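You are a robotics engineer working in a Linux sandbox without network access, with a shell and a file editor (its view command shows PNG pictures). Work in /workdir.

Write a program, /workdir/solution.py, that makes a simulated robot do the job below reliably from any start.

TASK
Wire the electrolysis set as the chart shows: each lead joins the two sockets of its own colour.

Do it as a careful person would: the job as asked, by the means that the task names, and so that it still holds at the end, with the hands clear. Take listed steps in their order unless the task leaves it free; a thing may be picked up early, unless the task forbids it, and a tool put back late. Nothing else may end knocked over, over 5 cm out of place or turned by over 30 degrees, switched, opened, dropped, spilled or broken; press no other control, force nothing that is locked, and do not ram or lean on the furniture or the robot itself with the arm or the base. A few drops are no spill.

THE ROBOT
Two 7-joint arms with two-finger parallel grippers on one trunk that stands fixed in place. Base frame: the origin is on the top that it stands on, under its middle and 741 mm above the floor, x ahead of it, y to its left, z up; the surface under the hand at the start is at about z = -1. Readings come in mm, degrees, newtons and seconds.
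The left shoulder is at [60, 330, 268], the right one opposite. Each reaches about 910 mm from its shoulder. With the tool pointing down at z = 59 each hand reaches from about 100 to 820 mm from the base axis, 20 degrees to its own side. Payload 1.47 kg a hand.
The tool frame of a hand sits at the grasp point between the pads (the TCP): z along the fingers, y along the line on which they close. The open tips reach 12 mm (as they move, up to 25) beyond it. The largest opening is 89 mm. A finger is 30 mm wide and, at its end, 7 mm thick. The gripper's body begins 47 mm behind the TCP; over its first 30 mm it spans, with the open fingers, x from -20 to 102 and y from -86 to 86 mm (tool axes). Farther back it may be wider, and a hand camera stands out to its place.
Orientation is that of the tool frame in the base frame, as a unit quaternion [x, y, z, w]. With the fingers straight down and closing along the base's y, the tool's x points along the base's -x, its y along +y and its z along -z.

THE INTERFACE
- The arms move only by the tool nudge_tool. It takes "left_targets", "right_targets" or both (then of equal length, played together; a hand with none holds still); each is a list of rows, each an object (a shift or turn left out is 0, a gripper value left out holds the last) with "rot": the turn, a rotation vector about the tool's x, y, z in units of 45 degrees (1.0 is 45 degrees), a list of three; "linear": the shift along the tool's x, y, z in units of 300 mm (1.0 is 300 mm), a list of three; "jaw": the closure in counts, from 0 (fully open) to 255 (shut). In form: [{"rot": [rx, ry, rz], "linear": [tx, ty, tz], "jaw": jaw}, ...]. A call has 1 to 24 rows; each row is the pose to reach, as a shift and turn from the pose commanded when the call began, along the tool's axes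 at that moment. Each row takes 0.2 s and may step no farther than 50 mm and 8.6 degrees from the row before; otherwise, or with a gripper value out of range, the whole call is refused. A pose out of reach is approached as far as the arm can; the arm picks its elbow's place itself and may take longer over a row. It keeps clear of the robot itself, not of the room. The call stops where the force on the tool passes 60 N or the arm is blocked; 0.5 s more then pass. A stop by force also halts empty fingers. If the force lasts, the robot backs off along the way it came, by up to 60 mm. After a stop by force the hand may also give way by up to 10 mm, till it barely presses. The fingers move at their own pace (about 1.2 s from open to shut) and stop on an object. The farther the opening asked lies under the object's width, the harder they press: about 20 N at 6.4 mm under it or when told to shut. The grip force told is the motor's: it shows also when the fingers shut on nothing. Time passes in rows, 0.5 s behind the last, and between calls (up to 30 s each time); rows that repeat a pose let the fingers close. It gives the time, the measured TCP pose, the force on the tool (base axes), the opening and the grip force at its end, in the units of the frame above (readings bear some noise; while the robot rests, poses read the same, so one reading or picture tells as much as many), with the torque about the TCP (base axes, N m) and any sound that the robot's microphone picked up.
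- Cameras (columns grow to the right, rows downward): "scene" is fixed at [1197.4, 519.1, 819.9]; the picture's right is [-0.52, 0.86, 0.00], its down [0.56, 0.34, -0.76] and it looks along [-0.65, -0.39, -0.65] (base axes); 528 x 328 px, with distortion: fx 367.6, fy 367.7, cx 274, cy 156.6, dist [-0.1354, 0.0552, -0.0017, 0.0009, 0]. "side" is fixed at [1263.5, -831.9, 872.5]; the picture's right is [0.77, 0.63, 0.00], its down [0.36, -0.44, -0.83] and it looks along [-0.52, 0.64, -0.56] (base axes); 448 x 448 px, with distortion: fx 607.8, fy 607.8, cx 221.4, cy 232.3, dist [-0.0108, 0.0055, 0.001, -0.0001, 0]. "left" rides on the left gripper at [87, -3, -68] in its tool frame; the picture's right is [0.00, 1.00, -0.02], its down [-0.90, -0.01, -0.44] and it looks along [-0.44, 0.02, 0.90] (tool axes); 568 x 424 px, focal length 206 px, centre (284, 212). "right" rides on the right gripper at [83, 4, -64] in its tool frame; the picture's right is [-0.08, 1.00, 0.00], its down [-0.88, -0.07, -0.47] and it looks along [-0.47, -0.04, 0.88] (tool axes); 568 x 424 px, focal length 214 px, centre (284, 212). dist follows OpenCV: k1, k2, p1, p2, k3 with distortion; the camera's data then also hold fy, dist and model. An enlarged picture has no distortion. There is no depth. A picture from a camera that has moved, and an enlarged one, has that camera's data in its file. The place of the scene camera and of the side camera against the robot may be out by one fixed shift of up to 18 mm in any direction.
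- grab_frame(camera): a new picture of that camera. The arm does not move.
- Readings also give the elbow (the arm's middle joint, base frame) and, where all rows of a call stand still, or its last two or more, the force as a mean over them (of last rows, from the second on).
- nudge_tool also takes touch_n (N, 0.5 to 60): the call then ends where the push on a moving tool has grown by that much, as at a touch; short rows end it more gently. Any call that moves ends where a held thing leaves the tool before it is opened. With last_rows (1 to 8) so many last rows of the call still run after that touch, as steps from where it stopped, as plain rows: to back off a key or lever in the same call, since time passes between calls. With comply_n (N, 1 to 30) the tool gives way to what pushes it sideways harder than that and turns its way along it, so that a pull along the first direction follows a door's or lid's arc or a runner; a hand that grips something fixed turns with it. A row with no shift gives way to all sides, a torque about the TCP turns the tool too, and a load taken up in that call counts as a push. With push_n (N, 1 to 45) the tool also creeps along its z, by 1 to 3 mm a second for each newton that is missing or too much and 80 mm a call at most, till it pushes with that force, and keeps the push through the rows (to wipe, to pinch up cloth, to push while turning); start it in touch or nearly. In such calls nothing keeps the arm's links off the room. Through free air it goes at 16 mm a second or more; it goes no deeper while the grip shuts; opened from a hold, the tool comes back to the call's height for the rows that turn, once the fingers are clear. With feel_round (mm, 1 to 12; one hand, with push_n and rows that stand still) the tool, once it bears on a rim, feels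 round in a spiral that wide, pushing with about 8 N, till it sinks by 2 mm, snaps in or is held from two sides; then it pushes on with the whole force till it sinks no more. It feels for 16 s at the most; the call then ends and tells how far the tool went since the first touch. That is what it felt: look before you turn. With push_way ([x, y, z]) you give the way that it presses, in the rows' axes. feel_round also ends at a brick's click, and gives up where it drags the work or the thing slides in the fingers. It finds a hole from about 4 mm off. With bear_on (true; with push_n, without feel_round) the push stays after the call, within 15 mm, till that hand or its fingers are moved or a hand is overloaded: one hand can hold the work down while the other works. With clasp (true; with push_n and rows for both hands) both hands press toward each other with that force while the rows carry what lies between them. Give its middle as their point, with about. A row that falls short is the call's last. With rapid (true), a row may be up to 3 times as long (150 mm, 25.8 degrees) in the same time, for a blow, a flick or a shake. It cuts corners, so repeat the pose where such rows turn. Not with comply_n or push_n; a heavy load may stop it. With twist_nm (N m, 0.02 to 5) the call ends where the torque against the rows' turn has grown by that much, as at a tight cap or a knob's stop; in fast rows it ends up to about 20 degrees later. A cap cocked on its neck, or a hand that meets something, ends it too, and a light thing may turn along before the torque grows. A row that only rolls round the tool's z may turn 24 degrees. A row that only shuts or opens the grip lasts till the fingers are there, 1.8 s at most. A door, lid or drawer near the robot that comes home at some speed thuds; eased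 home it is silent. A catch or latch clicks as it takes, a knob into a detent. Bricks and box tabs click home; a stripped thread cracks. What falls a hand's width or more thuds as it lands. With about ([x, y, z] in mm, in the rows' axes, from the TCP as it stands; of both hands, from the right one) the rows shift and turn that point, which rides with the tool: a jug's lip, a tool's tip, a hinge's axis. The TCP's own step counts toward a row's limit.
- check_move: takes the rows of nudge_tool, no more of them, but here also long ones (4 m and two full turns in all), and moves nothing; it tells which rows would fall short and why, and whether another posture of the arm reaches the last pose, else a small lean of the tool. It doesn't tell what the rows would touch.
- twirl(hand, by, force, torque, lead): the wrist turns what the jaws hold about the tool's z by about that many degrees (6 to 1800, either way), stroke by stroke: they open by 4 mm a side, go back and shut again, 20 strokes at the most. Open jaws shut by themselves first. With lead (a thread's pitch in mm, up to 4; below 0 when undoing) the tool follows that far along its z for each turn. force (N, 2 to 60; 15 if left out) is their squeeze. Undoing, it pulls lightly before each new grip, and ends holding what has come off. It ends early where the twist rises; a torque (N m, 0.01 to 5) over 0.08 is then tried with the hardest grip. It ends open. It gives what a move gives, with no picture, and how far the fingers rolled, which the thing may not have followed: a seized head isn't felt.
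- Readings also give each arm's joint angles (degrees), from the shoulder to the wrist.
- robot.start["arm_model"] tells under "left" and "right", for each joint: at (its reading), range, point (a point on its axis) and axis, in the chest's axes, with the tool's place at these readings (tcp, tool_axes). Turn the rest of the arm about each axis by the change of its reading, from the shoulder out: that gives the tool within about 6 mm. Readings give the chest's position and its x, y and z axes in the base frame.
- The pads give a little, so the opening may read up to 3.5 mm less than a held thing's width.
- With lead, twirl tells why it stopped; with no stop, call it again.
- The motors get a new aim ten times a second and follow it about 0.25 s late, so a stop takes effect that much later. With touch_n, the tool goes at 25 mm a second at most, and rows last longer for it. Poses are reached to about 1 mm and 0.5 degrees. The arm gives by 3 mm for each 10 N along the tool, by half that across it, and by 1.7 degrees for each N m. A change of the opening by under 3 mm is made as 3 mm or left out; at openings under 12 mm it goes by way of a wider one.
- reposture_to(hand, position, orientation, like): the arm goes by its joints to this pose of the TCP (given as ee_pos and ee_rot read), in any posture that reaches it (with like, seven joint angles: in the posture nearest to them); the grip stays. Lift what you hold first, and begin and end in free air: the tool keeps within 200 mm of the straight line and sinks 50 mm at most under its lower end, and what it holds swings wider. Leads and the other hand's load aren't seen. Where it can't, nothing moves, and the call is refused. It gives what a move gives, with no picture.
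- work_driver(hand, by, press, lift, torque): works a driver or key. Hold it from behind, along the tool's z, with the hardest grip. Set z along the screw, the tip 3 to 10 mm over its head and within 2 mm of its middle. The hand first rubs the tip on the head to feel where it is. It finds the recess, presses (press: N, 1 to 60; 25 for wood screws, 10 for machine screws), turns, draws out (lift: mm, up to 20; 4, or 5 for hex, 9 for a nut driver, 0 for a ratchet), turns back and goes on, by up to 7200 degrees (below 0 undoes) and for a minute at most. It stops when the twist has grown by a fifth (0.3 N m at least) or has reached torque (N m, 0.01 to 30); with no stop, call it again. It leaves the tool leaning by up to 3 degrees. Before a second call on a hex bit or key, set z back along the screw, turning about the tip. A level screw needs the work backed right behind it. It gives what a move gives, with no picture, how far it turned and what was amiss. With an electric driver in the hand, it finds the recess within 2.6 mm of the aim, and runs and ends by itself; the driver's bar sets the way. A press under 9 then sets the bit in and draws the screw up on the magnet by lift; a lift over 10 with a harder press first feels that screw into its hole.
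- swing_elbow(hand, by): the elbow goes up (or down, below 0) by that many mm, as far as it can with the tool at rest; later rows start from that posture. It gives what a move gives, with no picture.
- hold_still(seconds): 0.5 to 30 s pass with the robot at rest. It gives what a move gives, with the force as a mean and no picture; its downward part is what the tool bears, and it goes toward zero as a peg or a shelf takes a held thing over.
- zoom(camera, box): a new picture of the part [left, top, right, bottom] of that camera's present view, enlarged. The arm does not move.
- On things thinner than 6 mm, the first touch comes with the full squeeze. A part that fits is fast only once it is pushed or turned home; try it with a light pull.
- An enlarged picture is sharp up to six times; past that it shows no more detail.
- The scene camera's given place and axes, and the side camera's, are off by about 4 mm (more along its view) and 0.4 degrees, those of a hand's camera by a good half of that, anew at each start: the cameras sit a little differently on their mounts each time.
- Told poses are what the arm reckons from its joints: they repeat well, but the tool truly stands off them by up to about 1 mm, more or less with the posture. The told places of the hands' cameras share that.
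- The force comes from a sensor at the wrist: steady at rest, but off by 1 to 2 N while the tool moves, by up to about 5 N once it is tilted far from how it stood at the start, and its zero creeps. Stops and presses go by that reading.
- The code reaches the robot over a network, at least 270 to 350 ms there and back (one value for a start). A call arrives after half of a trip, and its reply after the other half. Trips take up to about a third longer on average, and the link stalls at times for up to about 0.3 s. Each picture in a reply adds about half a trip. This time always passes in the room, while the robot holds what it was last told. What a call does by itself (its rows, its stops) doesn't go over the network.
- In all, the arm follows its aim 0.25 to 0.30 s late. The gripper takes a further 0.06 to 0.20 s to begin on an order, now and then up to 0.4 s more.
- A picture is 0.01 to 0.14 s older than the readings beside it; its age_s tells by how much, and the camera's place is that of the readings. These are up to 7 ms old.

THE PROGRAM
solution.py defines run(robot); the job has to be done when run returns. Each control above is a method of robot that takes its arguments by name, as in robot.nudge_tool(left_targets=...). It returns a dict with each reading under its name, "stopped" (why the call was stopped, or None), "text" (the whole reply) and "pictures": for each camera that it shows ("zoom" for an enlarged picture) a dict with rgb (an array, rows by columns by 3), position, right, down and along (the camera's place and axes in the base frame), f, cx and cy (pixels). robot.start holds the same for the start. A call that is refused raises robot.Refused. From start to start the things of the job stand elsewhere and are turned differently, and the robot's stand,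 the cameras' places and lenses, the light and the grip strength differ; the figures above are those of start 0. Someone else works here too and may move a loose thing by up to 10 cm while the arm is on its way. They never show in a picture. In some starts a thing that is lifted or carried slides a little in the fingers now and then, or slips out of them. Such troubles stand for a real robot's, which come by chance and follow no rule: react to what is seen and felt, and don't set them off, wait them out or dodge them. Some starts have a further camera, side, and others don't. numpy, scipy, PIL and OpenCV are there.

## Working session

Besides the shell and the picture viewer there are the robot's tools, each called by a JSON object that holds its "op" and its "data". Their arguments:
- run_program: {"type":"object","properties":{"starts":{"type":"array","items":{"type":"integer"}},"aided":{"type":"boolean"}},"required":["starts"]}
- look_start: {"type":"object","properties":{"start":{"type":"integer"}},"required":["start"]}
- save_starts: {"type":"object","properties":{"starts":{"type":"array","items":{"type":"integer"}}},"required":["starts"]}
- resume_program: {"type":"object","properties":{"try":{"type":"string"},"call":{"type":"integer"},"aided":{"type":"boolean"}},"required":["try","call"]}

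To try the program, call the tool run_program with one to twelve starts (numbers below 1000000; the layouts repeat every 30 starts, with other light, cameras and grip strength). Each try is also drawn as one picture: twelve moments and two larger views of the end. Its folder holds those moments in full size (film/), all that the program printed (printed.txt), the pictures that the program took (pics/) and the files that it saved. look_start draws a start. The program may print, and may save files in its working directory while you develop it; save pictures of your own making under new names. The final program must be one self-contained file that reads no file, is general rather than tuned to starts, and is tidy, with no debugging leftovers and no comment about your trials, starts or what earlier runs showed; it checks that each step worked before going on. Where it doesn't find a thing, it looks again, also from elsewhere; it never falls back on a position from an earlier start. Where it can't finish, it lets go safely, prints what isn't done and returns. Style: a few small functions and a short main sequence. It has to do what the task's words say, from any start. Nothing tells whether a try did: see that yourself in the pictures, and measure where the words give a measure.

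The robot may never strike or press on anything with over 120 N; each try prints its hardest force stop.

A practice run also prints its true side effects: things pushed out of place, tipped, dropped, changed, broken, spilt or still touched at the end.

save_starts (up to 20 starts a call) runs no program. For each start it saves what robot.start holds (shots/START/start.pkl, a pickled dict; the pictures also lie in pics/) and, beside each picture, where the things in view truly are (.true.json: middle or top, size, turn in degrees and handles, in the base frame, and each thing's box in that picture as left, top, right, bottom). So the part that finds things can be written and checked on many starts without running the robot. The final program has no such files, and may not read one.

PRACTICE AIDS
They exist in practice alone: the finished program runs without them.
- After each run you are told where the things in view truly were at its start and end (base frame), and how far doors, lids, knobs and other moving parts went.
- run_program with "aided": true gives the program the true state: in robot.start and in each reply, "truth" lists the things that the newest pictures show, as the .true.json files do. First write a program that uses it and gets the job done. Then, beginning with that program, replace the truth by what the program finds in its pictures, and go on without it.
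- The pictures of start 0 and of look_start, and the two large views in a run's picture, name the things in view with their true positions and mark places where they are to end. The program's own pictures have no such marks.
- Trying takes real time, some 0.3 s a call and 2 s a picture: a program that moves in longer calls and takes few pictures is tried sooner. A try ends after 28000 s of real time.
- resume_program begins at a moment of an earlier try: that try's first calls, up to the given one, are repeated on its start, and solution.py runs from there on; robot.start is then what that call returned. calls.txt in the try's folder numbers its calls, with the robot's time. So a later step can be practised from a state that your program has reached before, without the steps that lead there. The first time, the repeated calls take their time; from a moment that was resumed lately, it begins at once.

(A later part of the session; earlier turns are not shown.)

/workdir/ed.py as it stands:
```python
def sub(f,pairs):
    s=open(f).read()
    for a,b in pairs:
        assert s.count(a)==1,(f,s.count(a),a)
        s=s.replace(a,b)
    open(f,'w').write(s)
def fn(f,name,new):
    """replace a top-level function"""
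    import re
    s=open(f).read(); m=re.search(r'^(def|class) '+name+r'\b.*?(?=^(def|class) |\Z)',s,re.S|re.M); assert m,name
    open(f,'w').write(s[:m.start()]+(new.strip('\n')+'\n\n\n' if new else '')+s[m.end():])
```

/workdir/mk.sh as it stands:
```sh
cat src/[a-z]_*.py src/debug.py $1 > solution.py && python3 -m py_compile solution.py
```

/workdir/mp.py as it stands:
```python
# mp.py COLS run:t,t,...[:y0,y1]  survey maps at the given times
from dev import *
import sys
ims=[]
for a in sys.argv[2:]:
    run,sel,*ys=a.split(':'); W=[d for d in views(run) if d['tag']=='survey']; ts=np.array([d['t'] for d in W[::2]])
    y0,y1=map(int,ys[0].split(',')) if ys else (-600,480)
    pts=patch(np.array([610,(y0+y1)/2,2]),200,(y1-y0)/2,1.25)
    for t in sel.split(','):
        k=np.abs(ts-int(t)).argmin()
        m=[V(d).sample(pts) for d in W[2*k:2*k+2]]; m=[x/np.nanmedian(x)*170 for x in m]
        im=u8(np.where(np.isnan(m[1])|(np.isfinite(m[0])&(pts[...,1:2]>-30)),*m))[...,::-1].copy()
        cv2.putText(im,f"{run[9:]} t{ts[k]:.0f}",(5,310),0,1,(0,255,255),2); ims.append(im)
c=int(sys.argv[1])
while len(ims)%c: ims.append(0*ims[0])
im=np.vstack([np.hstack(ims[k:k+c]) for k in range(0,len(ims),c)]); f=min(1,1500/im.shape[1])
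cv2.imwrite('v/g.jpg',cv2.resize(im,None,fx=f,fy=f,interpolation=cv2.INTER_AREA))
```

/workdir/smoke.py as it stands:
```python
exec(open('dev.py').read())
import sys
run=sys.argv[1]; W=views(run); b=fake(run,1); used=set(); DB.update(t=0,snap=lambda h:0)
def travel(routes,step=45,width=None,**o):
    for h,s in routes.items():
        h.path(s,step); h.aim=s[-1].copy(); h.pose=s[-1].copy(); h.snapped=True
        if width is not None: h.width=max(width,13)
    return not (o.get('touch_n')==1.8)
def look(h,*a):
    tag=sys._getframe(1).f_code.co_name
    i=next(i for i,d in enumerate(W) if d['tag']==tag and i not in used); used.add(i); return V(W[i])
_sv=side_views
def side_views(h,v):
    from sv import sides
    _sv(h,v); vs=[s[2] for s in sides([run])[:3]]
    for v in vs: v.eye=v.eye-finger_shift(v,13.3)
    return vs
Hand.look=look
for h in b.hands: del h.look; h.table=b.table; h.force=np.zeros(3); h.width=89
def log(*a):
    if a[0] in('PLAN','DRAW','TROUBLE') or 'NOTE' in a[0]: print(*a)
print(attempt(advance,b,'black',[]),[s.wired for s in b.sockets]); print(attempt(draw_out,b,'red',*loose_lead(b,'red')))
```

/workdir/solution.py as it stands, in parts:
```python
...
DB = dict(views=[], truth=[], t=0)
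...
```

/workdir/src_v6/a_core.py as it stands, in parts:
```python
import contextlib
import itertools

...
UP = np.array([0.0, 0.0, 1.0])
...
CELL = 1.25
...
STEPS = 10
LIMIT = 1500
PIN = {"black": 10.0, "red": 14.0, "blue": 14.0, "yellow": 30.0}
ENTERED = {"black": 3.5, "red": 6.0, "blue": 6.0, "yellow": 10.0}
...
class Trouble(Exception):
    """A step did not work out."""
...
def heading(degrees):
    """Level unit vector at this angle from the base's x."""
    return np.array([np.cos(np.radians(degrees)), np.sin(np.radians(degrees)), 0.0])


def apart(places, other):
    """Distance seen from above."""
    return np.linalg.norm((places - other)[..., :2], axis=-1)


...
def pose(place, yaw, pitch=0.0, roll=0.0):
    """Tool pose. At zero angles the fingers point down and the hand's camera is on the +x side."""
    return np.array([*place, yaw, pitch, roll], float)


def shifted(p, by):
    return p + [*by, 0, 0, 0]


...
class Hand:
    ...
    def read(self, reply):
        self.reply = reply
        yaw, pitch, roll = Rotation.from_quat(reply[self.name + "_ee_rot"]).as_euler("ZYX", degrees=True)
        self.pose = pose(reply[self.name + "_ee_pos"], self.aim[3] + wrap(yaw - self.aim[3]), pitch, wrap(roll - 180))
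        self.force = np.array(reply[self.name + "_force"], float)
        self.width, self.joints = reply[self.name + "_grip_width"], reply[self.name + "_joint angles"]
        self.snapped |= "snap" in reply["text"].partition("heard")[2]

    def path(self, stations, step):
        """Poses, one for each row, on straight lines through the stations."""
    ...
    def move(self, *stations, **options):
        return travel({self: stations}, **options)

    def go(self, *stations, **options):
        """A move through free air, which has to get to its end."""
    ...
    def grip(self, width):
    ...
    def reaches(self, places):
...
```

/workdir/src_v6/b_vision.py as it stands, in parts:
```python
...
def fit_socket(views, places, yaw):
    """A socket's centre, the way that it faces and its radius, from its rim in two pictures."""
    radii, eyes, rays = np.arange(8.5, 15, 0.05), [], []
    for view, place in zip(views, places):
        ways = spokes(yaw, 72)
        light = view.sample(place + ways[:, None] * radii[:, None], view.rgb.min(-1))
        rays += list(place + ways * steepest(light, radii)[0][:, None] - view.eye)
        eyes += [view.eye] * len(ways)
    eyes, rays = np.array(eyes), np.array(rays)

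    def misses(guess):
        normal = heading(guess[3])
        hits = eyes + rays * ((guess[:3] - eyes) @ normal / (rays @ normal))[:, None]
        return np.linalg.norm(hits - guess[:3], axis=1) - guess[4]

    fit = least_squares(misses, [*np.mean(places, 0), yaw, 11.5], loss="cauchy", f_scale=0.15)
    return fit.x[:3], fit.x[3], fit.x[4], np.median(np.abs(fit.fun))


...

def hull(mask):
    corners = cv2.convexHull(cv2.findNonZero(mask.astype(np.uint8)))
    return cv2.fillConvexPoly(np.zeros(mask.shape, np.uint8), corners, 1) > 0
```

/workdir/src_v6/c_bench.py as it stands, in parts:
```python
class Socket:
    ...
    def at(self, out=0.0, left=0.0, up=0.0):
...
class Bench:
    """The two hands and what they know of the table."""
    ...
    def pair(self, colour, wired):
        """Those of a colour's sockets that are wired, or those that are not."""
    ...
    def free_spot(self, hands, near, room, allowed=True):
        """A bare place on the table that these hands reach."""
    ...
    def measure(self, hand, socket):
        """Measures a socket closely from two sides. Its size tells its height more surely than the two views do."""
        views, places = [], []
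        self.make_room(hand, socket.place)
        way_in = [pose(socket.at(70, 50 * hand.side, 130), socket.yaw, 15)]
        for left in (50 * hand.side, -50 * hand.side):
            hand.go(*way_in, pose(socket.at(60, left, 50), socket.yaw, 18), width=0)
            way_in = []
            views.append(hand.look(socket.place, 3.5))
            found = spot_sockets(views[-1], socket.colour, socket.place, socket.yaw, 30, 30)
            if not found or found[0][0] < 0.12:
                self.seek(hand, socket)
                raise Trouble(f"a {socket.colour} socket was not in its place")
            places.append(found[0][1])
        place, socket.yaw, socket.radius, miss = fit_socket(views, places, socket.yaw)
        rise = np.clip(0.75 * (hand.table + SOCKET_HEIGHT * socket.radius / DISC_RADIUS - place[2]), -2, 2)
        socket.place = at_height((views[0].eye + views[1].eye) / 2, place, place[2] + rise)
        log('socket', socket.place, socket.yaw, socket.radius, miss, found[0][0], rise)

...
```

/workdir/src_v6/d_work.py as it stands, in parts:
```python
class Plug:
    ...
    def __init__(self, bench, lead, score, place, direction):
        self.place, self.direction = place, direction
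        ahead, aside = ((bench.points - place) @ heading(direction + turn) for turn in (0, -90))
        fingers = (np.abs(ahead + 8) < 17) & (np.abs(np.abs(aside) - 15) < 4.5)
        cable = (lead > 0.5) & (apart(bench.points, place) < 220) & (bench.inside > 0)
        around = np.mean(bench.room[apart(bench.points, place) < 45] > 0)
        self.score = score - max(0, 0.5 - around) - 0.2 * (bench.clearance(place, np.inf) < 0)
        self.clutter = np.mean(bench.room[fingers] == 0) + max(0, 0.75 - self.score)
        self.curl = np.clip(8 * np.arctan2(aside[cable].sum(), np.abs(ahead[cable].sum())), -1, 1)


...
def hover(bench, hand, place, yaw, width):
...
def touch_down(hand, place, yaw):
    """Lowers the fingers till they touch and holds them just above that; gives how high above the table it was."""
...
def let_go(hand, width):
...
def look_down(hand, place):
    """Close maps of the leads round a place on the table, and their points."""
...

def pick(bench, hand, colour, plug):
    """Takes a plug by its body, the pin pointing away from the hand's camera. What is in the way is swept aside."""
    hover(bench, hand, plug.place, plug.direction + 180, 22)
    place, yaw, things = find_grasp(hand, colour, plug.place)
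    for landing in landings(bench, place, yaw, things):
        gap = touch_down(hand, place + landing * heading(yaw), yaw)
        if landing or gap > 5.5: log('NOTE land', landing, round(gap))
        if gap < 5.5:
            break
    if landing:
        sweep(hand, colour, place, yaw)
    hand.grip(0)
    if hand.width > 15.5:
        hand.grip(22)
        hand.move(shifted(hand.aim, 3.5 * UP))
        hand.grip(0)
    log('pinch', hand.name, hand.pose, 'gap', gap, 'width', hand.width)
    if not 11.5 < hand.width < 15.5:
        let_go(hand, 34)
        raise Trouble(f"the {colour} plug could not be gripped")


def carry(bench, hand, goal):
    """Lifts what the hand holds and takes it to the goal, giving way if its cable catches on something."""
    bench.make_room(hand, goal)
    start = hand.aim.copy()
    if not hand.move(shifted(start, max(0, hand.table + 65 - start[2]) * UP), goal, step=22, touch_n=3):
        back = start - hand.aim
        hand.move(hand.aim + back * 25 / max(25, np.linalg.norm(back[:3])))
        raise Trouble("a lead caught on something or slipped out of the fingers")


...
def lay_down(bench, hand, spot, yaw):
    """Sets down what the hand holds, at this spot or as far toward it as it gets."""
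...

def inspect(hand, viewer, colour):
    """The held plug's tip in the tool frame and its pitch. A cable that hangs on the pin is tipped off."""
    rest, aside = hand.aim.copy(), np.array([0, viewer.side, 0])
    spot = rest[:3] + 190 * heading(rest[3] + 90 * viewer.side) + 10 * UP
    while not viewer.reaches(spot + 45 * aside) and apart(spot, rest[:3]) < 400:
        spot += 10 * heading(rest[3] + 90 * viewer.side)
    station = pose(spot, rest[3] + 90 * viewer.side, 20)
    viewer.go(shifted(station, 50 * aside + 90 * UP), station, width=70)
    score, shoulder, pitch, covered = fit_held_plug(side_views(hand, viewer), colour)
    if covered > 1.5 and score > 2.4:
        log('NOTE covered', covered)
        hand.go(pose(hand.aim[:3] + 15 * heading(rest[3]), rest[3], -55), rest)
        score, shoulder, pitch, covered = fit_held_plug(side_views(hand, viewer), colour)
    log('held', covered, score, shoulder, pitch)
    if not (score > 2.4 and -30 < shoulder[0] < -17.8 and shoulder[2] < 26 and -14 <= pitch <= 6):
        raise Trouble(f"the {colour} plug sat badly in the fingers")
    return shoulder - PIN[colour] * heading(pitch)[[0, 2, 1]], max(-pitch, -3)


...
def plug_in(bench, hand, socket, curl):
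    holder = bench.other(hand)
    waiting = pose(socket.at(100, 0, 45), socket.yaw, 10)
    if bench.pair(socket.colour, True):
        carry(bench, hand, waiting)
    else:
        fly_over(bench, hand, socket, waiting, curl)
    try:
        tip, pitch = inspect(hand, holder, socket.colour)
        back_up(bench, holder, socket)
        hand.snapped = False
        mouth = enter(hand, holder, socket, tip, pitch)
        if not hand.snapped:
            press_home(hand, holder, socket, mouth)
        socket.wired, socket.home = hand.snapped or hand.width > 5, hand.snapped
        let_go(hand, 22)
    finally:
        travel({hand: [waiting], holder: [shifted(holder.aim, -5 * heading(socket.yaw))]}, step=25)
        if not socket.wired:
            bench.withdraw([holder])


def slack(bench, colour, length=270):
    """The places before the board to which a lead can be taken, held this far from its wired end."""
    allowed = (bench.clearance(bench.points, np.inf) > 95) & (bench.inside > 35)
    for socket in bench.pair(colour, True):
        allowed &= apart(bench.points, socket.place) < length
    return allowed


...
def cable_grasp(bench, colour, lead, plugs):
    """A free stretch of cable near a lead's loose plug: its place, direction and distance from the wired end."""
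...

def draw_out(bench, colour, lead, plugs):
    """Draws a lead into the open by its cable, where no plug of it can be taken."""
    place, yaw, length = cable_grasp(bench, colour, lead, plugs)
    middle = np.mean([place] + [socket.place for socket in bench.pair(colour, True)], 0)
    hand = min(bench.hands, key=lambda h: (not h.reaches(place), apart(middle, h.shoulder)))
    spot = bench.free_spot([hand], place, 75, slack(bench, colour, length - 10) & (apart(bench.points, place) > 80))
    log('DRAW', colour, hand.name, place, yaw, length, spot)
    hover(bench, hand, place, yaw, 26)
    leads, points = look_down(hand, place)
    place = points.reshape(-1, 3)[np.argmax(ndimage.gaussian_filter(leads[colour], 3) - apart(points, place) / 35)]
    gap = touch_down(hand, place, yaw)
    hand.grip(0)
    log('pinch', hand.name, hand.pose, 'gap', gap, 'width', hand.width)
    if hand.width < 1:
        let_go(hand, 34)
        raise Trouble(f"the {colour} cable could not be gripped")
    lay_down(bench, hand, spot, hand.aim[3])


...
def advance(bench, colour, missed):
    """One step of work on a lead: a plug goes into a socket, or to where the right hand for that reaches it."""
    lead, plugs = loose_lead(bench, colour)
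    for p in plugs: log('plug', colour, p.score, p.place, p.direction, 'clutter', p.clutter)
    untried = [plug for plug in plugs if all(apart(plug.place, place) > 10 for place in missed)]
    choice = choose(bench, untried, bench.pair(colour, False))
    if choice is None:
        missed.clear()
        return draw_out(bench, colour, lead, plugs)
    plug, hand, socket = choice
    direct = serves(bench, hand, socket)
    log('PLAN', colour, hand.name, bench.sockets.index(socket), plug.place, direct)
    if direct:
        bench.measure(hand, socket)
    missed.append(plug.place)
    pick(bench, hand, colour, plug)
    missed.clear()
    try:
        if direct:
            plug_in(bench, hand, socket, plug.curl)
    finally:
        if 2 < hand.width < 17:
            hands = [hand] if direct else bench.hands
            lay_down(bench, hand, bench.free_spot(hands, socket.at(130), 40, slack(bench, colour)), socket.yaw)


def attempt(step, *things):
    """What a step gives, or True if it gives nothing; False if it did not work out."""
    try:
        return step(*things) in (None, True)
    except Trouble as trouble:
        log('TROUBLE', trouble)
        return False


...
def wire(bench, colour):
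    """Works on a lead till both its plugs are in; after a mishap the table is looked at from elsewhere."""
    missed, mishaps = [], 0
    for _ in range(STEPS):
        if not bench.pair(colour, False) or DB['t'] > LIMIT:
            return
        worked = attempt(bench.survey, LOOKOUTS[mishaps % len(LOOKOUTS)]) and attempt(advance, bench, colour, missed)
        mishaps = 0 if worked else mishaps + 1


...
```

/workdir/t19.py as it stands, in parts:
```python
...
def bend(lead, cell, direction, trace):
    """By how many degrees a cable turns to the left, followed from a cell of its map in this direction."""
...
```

View /workdir/v/g.jpg

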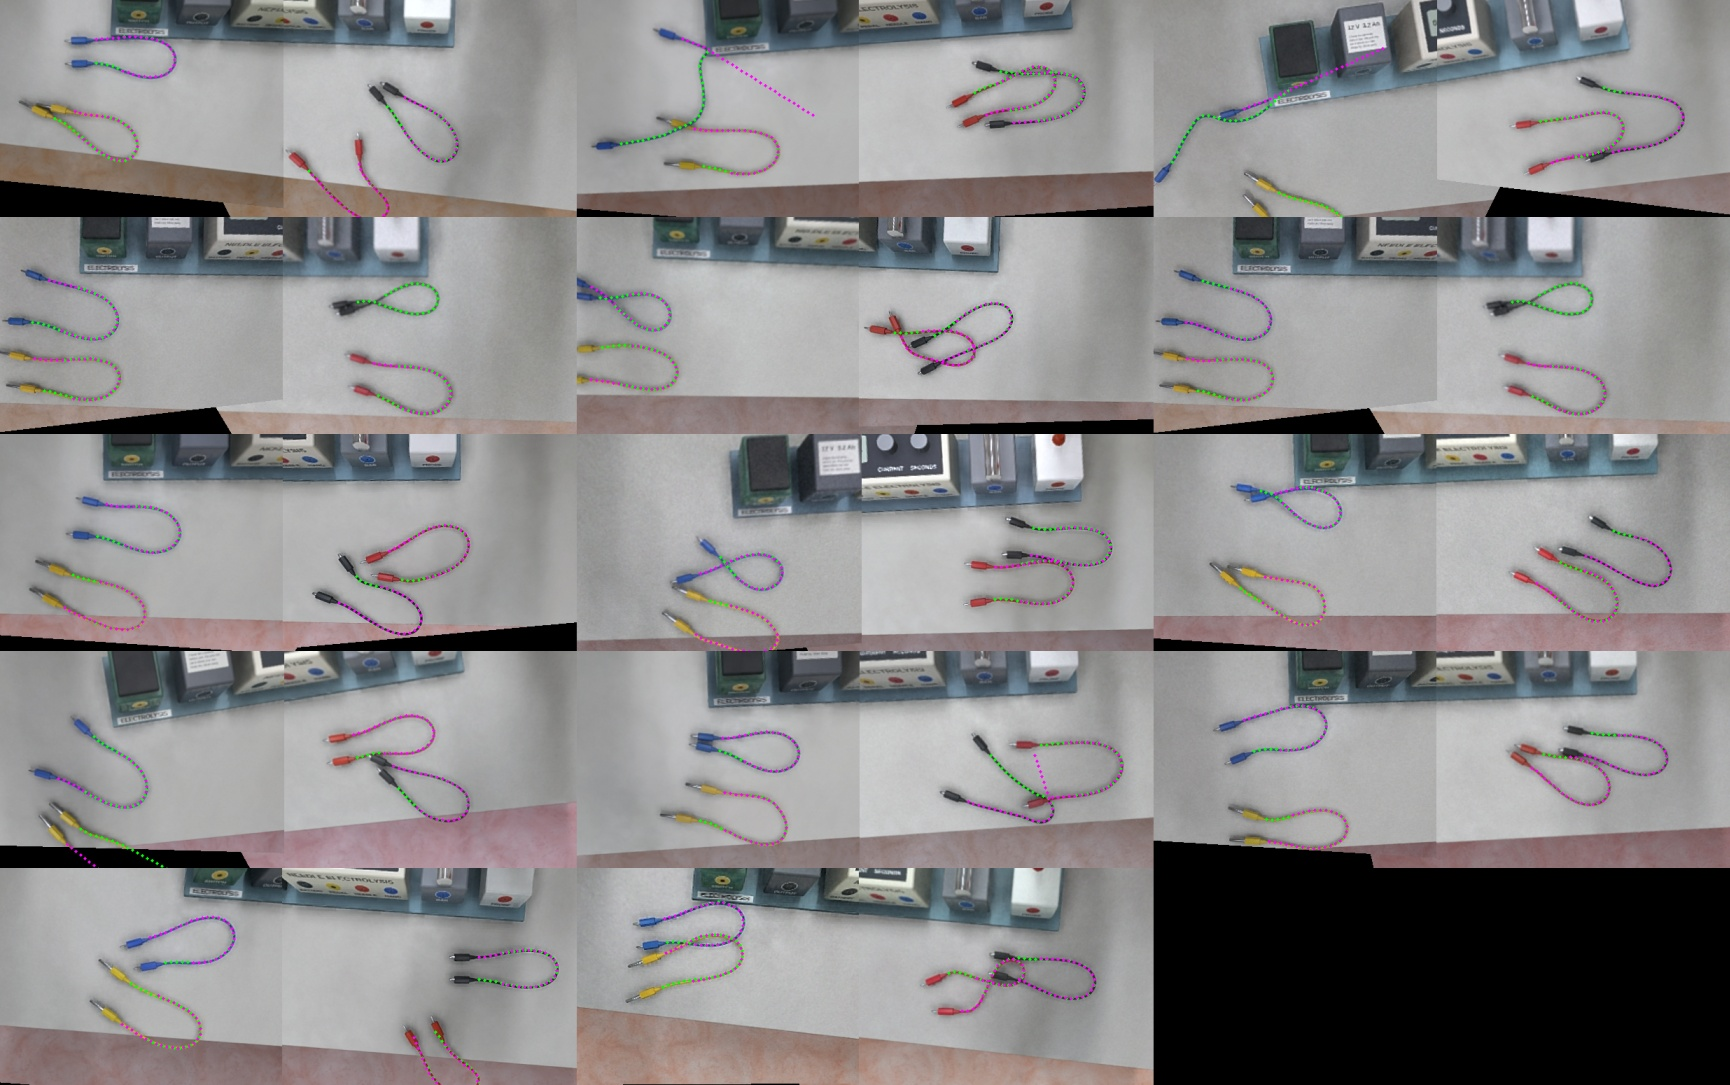

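```bash
cd /workdir && cat > /tmp/e.py <<'E'
import sys; sys.path.insert(0,'/workdir')
from ed import *
sub('src/b_vision.py',[('''def hull(mask):''','''def bend(lead, cell, direction):
    """By how many degrees a cable turns to the left, followed from a cell of its map in this direction."""
    turn, swerves = 0, np.arange(-32, 33, 4)
    for _ in range(28):
        ways = np.array([heading(direction + turn + swerve)[:2] for swerve in swerves])
        seen = ndimage.map_coordinates(lead, (cell + np.multiply.outer(np.arange(3, 13), ways)).T, order=1)
        best = np.argmax(seen.mean(1) - (swerves / 90) ** 2)
        turn, cell = turn + swerves[best], cell + 8 * ways[best]
    return turn


def hull(mask):''')])
f='src/d_work.py'
sub(f,[('''        self.curl = np.clip(8 * np.arctan2(aside[cable].sum(), np.abs(ahead[cable].sum())), -1, 1)
''','''        turn = bend(lead, (place - 22 * heading(direction) - bench.points[0, 0])[:2] / CELL, direction + 180)
        self.curl = np.clip(turn / 90 + 0.6 * np.sign(aside[cable].sum()), -1, 1)
'''),
('''    start = hand.aim.copy()
    if not hand.move(shifted(start, max(0, hand.table + 65 - start[2]) * UP), goal, step=22, touch_n=3):
''','''    start, height = hand.aim.copy(), min(goal[2], hand.table + 110)
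    if not hand.move(shifted(start, max(0, height - start[2]) * UP), goal, step=22, touch_n=3):
'''),
('''def inspect(hand, viewer, colour):
    """The held plug's tip in the tool frame and its pitch. A cable that hangs on the pin is tipped off."""
''','''def tip_off(hand, rest):
    """Points the pin down, draws it out from under a cable that hangs on it and comes back over that."""
    out = heading(rest[3])
    tipped = pose(rest[:3] + 25 * out + 24 * UP, rest[3], -55)
    hand.go(tipped, shifted(tipped, 30 * out + 15 * UP), shifted(rest, 35 * out + 50 * UP), shifted(rest, 40 * UP), rest)


def inspect(hand, viewer, colour):
    """The held plug's tip in the tool frame and its pitch, as the other hand's camera sees them."""
'''),
('''        hand.go(pose(hand.aim[:3] + 15 * heading(rest[3]), rest[3], -55), rest)
''','''        tip_off(hand, rest)
'''),
('''    if not (score > 2.4 and -30 <''','''    if not (score > 2.4 and covered <= 1.5 and -30 <'''),
('''        carry(bench, hand, waiting)
''','''        carry(bench, hand, shifted(waiting, 30 * UP))
        hand.go(waiting, step=15)
'''),
('def slack(bench, colour, length=270):','def slack(bench, colour, length=300):'),
('allowed &= apart(bench.points, socket.place) < length','allowed &= apart(bench.points, socket.at(45)) < length - 45'),
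('apart(plug.place, place) > 10 for','apart(plug.place, place) > 20 for'),
('''    pick(bench, hand, colour, plug)
    missed.clear()
''','''    pick(bench, hand, colour, plug)
'''),
])
fn(f,'draw_out','''
def pinch_cable(bench, hand, colour, place, yaw):
    hover(bench, hand, place, yaw, 26)
    leads, points = look_down(hand, place)
    place = points.reshape(-1, 3)[np.argmax(ndimage.gaussian_filter(leads[colour], 3) - apart(points, place) / 35)]
    touch_down(hand, place, yaw)
    hand.grip(0)
    log('pinch', hand.name, hand.pose, 'gap', 0, 'width', hand.width)
    if hand.width < 1:
        let_go(hand, 34)
        raise Trouble(f"the {colour} cable could not be gripped")


def draw_out(bench, colour, lead, plugs):
    """Draws a lead into the open by its cable, where no plug of it can be taken. A hanging end is hoisted first."""
    place, yaw, length = cable_grasp(bench, colour, lead, plugs)
    anchors, way = [socket.at(80) for socket in bench.pair(colour, True)], apart(bench.points, place)
    hand = min(bench.hands, key=lambda h: (not h.reaches(place), apart(np.mean([place, *anchors], 0), h.shoulder)))
    hanging = not plugs and bench.inside.flat[way.argmin()] < 90
    merit = (np.minimum(way, 200) + 2 * bench.inside) / 100 if hanging else way > 80
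    spot = bench.free_spot([hand], place, 75, slack(bench, colour, length - 15) * merit)
    log('DRAW', colour, hand.name, place, yaw, length, spot, hanging)
    pinch_cable(bench, hand, colour, place, yaw)
    if hanging:
        attempt(carry, bench, hand, pose([*anchors, spot][0] + (length - 70) * UP, hand.aim[3]))
    lay_down(bench, hand, spot, hand.aim[3])
''')
E
python3 /tmp/e.py && sed -n '/^def advance/,/^def attempt/p' src/d_work.py && python3 smoke.py 025_start12; grep " socket\|calibrated" runs/029_start54/log.txt; awk '$0~/68[0-9]\.[0-9]/' runs/029_start54/calls.txt | cut -c1-120 | head;  awk '$0~/ 9(1[5-9]|2[01])\.[0-9]/' runs/029_start48/calls.txt | cut -c1-120 | head; grep " sockets\|calibrated" runs/029_start48/log.txt
```

```text
def advance(bench, colour, missed):
    """One step of work on a lead: a plug goes into a socket, or to where the right hand for that reaches it."""
    lead, plugs = loose_lead(bench, colour)
    for p in plugs: log('plug', colour, p.score, p.place, p.direction, 'clutter', p.clutter)
    untried = [plug for plug in plugs if all(apart(plug.place, place) > 20 for place in missed)]
    choice = choose(bench, untried, bench.pair(colour, False))
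    if choice is None:
        missed.clear()
        return draw_out(bench, colour, lead, plugs)
    plug, hand, socket = choice
    direct = serves(bench, hand, socket)
    log('PLAN', colour, hand.name, bench.sockets.index(socket), plug.place, direct)
    if direct:
        bench.measure(hand, socket)
    missed.append(plug.place)
    pick(bench, hand, colour, plug)
    try:
        if direct:
            plug_in(bench, hand, socket, plug.curl)
    finally:
        if 2 < hand.width < 17:
            hands = [hand] if direct else bench.hands
            lay_down(bench, hand, bench.free_spot(hands, socket.at(130), 40, slack(bench, colour)), socket.yaw)


def attempt(step, *things):
PLAN black left 2 [542.5  161.25  -0.6 ] True
True [False, False, True, False, False, False, False, False]
DRAW red left [688.75 107.5   -0.6 ] 32.03389352527454 160.6564212399662 [593.75  33.75  -7.6 ] False
True
   20 calibrated [ 1.9  0.8 -0.9] -3.3
   34 calibrated [-2.2  1.1 -1.3] -3.4
   47 sockets yel[ 456. -243.] bla[ 453. -141.] bla[450. -52.] yel[449.  -6.] red[447.  41.] blu[445.  87.] blu[443. 176.] red[440. 278.]
   68 socket [450.8 -51.7  39.1] 1.94 11.14 0.04 0.87 0.06
  158 socket [ 453.5 -140.3   39.2] 2.04 11.2 0.03 0.8 0.13
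  230 socket [440.6 278.4  39.1] 1.99 11.14 0.07 0.44 0.25
  335 socket [447.5  40.9  39.3] 2.37 11.19 0.1 0.46 0.11
  413 socket [445.8  87.5  39.2] 2.17 11.19 0.06 0.39 -0.1
  507 socket [443.3 175.8  39.1] 2.02 11.16 0.02 0.32 0.3
  590 socket [ 456.6 -242.8   39.1] 2.13 11.16 0.04 0.62 0.01
338 680.2 s nudge_tool
339 682.0 s nudge_tool
340 683.6 s nudge_tool
341 687.0 s nudge_tool
342 688.3 s reposture_to
343 688.6 s zoom
344 689.1 s zoom
456 915.5 s nudge_tool
457 917.1 s nudge_tool
458 919.6 s nudge_tool
459 920.0 s zoom
460 920.5 s zoom
   22 calibrated [-2.1 -1.2 -0.2] -5.7
   36 calibrated [-0.6 -0.9 -0.4] -5.4
   50 sockets yel[ 491. -286.] bla[ 474. -183.] bla[459. -93.] yel[451. -46.] red[443.   2.] blu[438.  48.] blu[423. 137.] red[406. 241.]
```

```bash
cd /workdir && cat > /tmp/x_resume.py <<'E'


def _find(self, x):
    t = self.hands[0].robot.start['time_s']
    if t < 800: row, yaw = [(456, -243), (453, -141), (450, -52), (449, -6), (447, 41), (445, 87), (443, 176), (440, 278)], 2
    else: row, yaw = [(491, -286), (474, -183), (459, -93), (451, -46), (443, 2), (438, 48), (423, 137), (406, 241)], 10
    self.sockets = [Socket(c, np.array([*p, self.table + 42.5]), yaw) for c, p in zip('yellow black black yellow red blue blue red'.split(), row)]
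    for i, s in enumerate(self.sockets): s.wired = s.home = i != 3
    log('sockets', *[f'{s.colour[:3]}{s.place[:2].round()}' for s in self.sockets])
Bench.find_sockets = _find
STEPS = 3
E
sh mk.sh /tmp/x_resume.py && echo ok
```

```text
ok
```

{"op": "resume_program", "data": {"try": "029_start54", "call": 342}}

```text
start 54: the program ran to its end; ended at 866 s after 85 calls; force stops 0; side effects: none; picture: runs/030_start54/film.png
truly, at the start (base frame, mm): red lead middle [612.0, 216.0, 1.0]; red plug middle [575.0, 115.0, 4.0], turned 147.0 degrees; red plug middle [559.0, 133.0, 4.0], turned -19.0 degrees; yellow lead middle [704.0, -258.0, 0.0]; yellow plug middle [723.0, -368.0, 4.0], turned -170.0 degrees; yellow plug middle [674.0, -371.0, 4.0], turned 165.0 degrees; blue lead middle [522.0, -294.0, 1.0]; blue plug middle [577.0, -385.0, 4.0], turned -155.0 degrees; blue plug middle [519.0, -404.0, 4.0], turned 15.0 degrees; black lead middle [567.0, 314.0, 0.0]; black plug middle [565.0, 210.0, 4.0], turned -146.0 degrees; black plug middle [526.0, 218.0, 4.0], turned -54.0 degrees; hand electrode middle [396.0, 174.0, 44.0], turned 92.0 degrees; battery block middle [406.0, -142.0, 38.0], turned 92.0 degrees; electrolysis unit middle [401.0, 16.0, 49.0], turned 92.0 degrees; foot switch middle [409.0, -244.0, 38.0], turned 92.0 degrees
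truly, at the end (base frame, mm): red lead middle [533.0, 165.0, 36.0]; red plug middle [458.0, 42.0, 39.0], turned 96.0 degrees; red plug middle [449.0, 279.0, 39.0], turned -94.0 degrees; yellow lead middle [540.0, -114.0, 36.0]; yellow plug middle [452.0, -5.0, 39.0], turned 92.0 degrees; yellow plug middle [459.0, -242.0, 39.0], turned 93.0 degrees; blue lead middle [556.0, 127.0, 19.0]; blue plug middle [457.0, 88.0, 39.0], turned 92.0 degrees; blue plug middle [454.0, 176.0, 39.0], turned -91.0 degrees; black lead middle [564.0, -95.0, 18.0]; black plug middle [465.0, -142.0, 39.0], turned 101.0 degrees; black plug middle [464.0, -51.0, 39.0], turned -124.0 degrees; foot switch middle [408.0, -244.0, 38.0], turned 92.0 degrees; hand electrode middle [395.0, 174.0, 44.0], turned 92.0 degrees; needle dock middle [390.0, 277.0, 67.0], turned 92.0 degrees; battery block middle [404.0, -143.0, 38.0], turned 91.0 degrees
All four leads are plugged in.
```

{"op": "resume_program", "data": {"try": "029_start48", "call": 458}}

```text
start 48: the program ran to its end; ended at 1044 s after 67 calls; force stops 0; side effects: none; picture: runs/031_start48/film.png
truly, at the start (base frame, mm): red lead middle [537.0, 172.0, -2.0]; red plug middle [580.0, 73.0, 2.0], turned -169.0 degrees; red plug middle [539.0, 66.0, 2.0], turned 8.0 degrees; yellow lead middle [758.0, -344.0, -13.0]; yellow plug middle [703.0, -442.0, 3.0], turned 139.0 degrees; yellow plug middle [679.0, -421.0, 2.0], turned 141.0 degrees; blue lead middle [615.0, -336.0, -1.0]; blue plug middle [605.0, -460.0, 2.0], turned 166.0 degrees; blue plug middle [519.0, -390.0, 2.0], turned -44.0 degrees; black lead middle [640.0, 237.0, -2.0]; black plug middle [608.0, 155.0, 2.0], turned 141.0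 degrees; black plug middle [579.0, 141.0, 2.0], turned 174.0 degrees; hand electrode middle [375.0, 130.0, 43.0], turned 99.0 degrees; needle dock middle [358.0, 233.0, 66.0], turned 99.0 degrees; electrolysis unit middle [402.0, -30.0, 48.0], turned 99.0 degrees; wiring chart middle [191.0, -31.0, 124.0], turned 102.0 degrees
truly, at the end (base frame, mm): red lead middle [515.0, 130.0, 20.0]; red plug middle [451.0, 4.0, 38.0], turned 104.0 degrees; red plug middle [415.0, 237.0, 38.0], turned -89.0 degrees; yellow lead middle [561.0, -148.0, 21.0]; yellow plug middle [496.0, -286.0, 38.0], turned 100.0 degrees; yellow plug middle [452.0, -44.0, 38.0], turned -83.0 degrees; blue lead middle [537.0, 111.0, 17.0]; blue plug middle [442.0, 51.0, 38.0], turned 102.0 degrees; blue plug middle [434.0, 139.0, 38.0], turned -88.0 degrees; black lead middle [544.0, -82.0, 23.0]; black plug middle [471.0, -89.0, 38.0], turned -153.0 degrees; black plug middle [487.0, -180.0, 38.0], turned 104.0 degrees; foot switch middle [444.0, -294.0, 37.0], turned 99.0 degrees; battery block middle [425.0, -191.0, 37.0], turned 99.0 degrees; needle dock middle [355.0, 231.0, 66.0], turned 96.0 degrees; hand electrode middle [374.0, 129.0, 43.0], turned 99.0 degrees
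All four leads are plugged in.
```

```bash
cd /workdir; python3 sm.py -a '03[01]*'; python3 mp.py 2 030_start54:720,765,866 031_start48:950,1044
```

```text
== 030_start54 2 steps
726 DRAW yel r (712,-200) gap0 w3 [>> right [ 711. -205. 89. -13. 0. -0.] stopped in row 4 (right hand): the force on the tool changed by as much] [T: a lead caught on something or slipped out of the fingers]
765 yel r3 (666,-310) gap1 w14 held(-22,20,0) P(31mm,9N,S) e(0.1,0.3)
== 031_start48 1 steps
956 yel r3 (554,-145) gap0 w14 held(-20,19,-1) P(28mm,10N,S) e(1.9,1.2)
```

View /workdir/v/g.jpg

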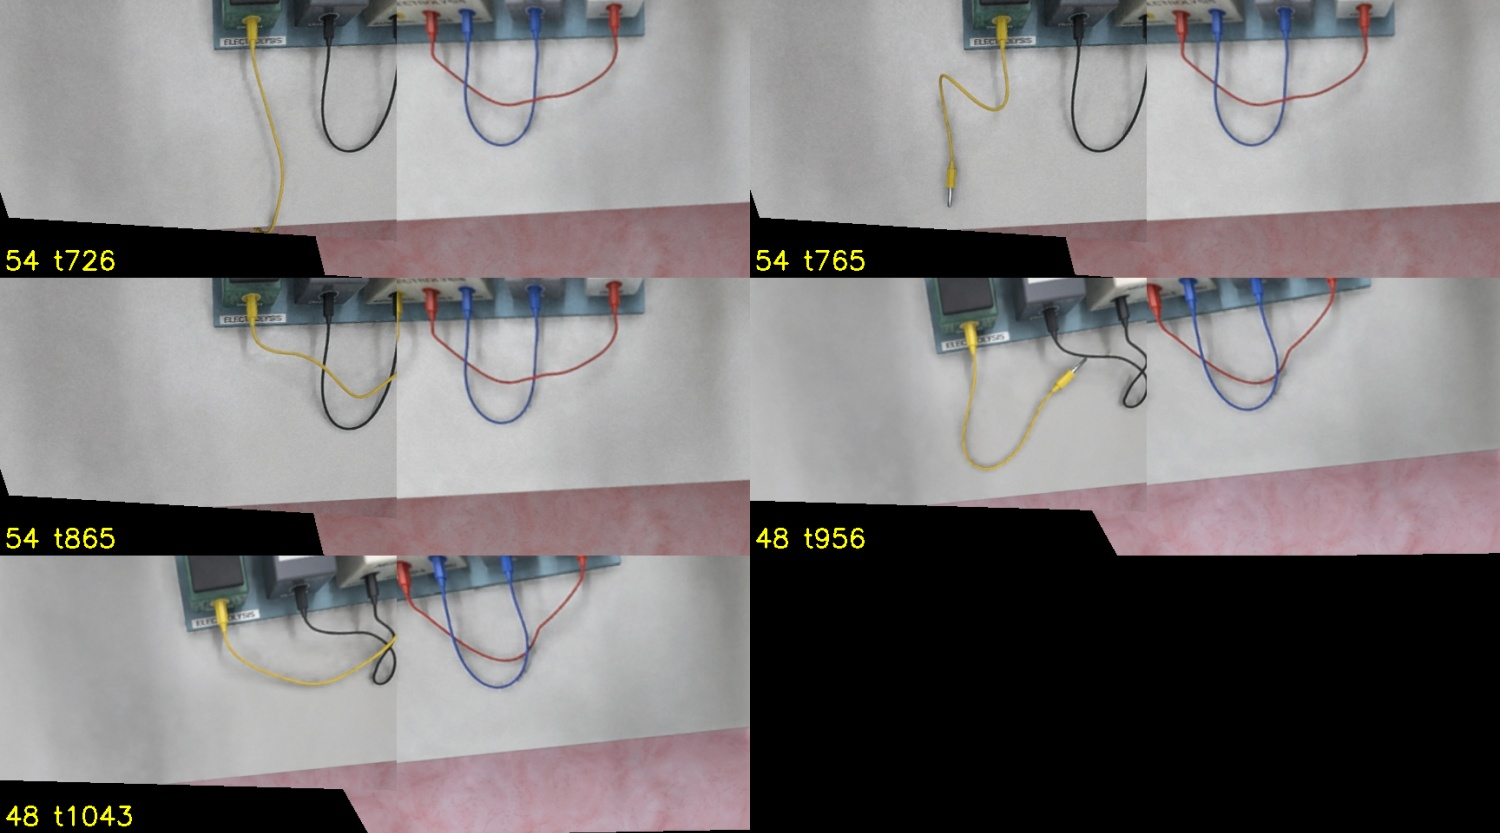

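```bash
cd /workdir && awk '$1==-1 && $2>736 && $2<765{print $2,$3,$4,$5,$6," F",$19,$20,$21,"w",$22}' runs/030_start54/joints.txt; grep DRAW runs/030_start54/log.txt
```

```text
736.9 712.1 -205.1 22.1 -13.0  F -0.2 -0.5 0.6 w 25.5
737.9 712.0 -204.1 22.7 -13.0  F -0.3 -0.2 0.4 w 25.5
740.0 712.1 -204.2 22.9 -13.0  F -0.4 -0.2 0.5 w 2.9
743.9 711.1 -204.7 89.2 -12.9  F -2.9 -0.9 -0.9 w 2.9
745.3 712.8 -204.2 64.0 -12.9  F -0.8 -0.3 -0.3 w 2.9
754.2 554.7 -321.5 65.4 -13.0  F 0.0 -0.3 0.3 w 2.9
756.7 555.4 -321.4 24.0 -13.0  F 0.0 -0.1 0.2 w 2.9
759.2 555.3 -321.4 23.7 -13.0  F -0.1 -0.3 0.2 w 88.9
760.7 555.1 -321.3 53.8 -13.0  F 0.0 -0.1 -0.1 w 88.9
763.1 554.7 -321.6 188.0 -13.0  F 0.1 -0.3 0.2 w 88.9
764.6 535.4 -289.4 307.9 -0.1  F -0.2 -0.5 0.2 w 88.9
  726 DRAW yellow right [ 712.5 -200.     3.3] -12.98 260.0 [ 553.8 -322.5   -3.7] True
```

```bash
cd /workdir && cat > /tmp/e.py <<'E'
import sys; sys.path.insert(0,'/workdir')
from ed import *
sub('src/d_work.py',[('''        attempt(carry, bench, hand, pose([*anchors, spot][0] + (length - 70) * UP, hand.aim[3]))
''','''        hand.move(pose([*anchors, spot][0] + (length - 70) * UP, hand.aim[3]), step=22, touch_n=3)
'''),
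('''        if not bench.pair(colour, False) or DB['t'] > LIMIT:
''','''        if DB['t'] > 1600: return
        if not bench.pair(colour, False):
'''),
('''    """What a step gives, or True if it gives nothing; False if it did not work out."""
''','''    """Whether a step worked out."""
'''),
('''        log('TROUBLE', trouble)
''','''        log('TROUBLE', trouble)
        print("Setback:", trouble)
''')])
sub('src/a_core.py',[('LIMIT = 1500\n',''),
('import contextlib\n','''"""Wires the electrolysis set: each lead is plugged into the two sockets of its own colour.

The hand cameras find the sockets and plugs. One hand takes a plug, the other looks at how it sits in the fingers
and then holds the device from behind while the plug is pushed in till it snaps. Units: mm, degrees, newtons.
"""
import contextlib
''')])
sub('src/c_bench.py',[('socket.radius, miss = fit','socket.radius = fit'),('socket.radius, miss, found','socket.radius, 0, found')])
sub('src/b_vision.py',[(', np.median(np.abs(fit.fun))','')])
E
python3 /tmp/e.py
cat > fin.sh <<'E'
cat src/[a-z]_*.py | grep -v "\blog('\|DB\[" | python3 -c "import sys;print(sys.stdin.read().rstrip())" > solution.py && python3 -m py_compile solution.py
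E
sh fin.sh; wc solution.py; awk 'length>120' solution.py; python3 -m pyflakes solution.py 2>&1 | head; grep -n "log\|DB" solution.py; python3 smoke.py 025_start12; sh mk.sh
python3 - <<'E'
import cv2
a=cv2.imread('/workdir/runs/029_start54/film/03_151s.png'); print(a.shape)
h,w=a.shape[:2]; cv2.imwrite('/workdir/v/g.jpg',cv2.resize(a[int(h*.22):int(h*.7),int(w*.62):int(w*.97)],None,fx=4,fy=4,interpolation=cv2.INTER_CUBIC))
E
```

```text
 1057  6562 51839 solution.py
    scores = np.array([match(leads[colour], cell, body, p) + match(slope / (slope + 0.3), cell, pin, p) for p in pitches])
    hand.go(tipped, shifted(tipped, 30 * out + 15 * UP), shifted(rest, 35 * out + 50 * UP), shifted(rest, 40 * UP), rest)
python3.13: No module named pyflakes
243:    return -np.log(view.rgb.mean(-1) + 20) if colour == "black" else tint(view.rgb, colour)
287:    return np.clip((np.log((ground + 10) / (light + 10)) - 0.3) / 0.3, 0, 1) * grey
348:    slope = np.abs(ndimage.gaussian_filter(np.log(rgb + 20), (1, 1, 0), (0, 1, 0))).max(-1) / cell
365:    light = np.log(np.nan_to_num(view.sample(points)).min(-1) + 20)
PLAN black left 2 [542.5  161.25  -0.6 ] True
True [False, False, True, False, False, False, False, False]
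DRAW red left [688.75 107.5   -0.6 ] 32.03389352527454 160.6564212399662 [593.75  33.75  -7.6 ] False
True
(400, 640, 3)
```

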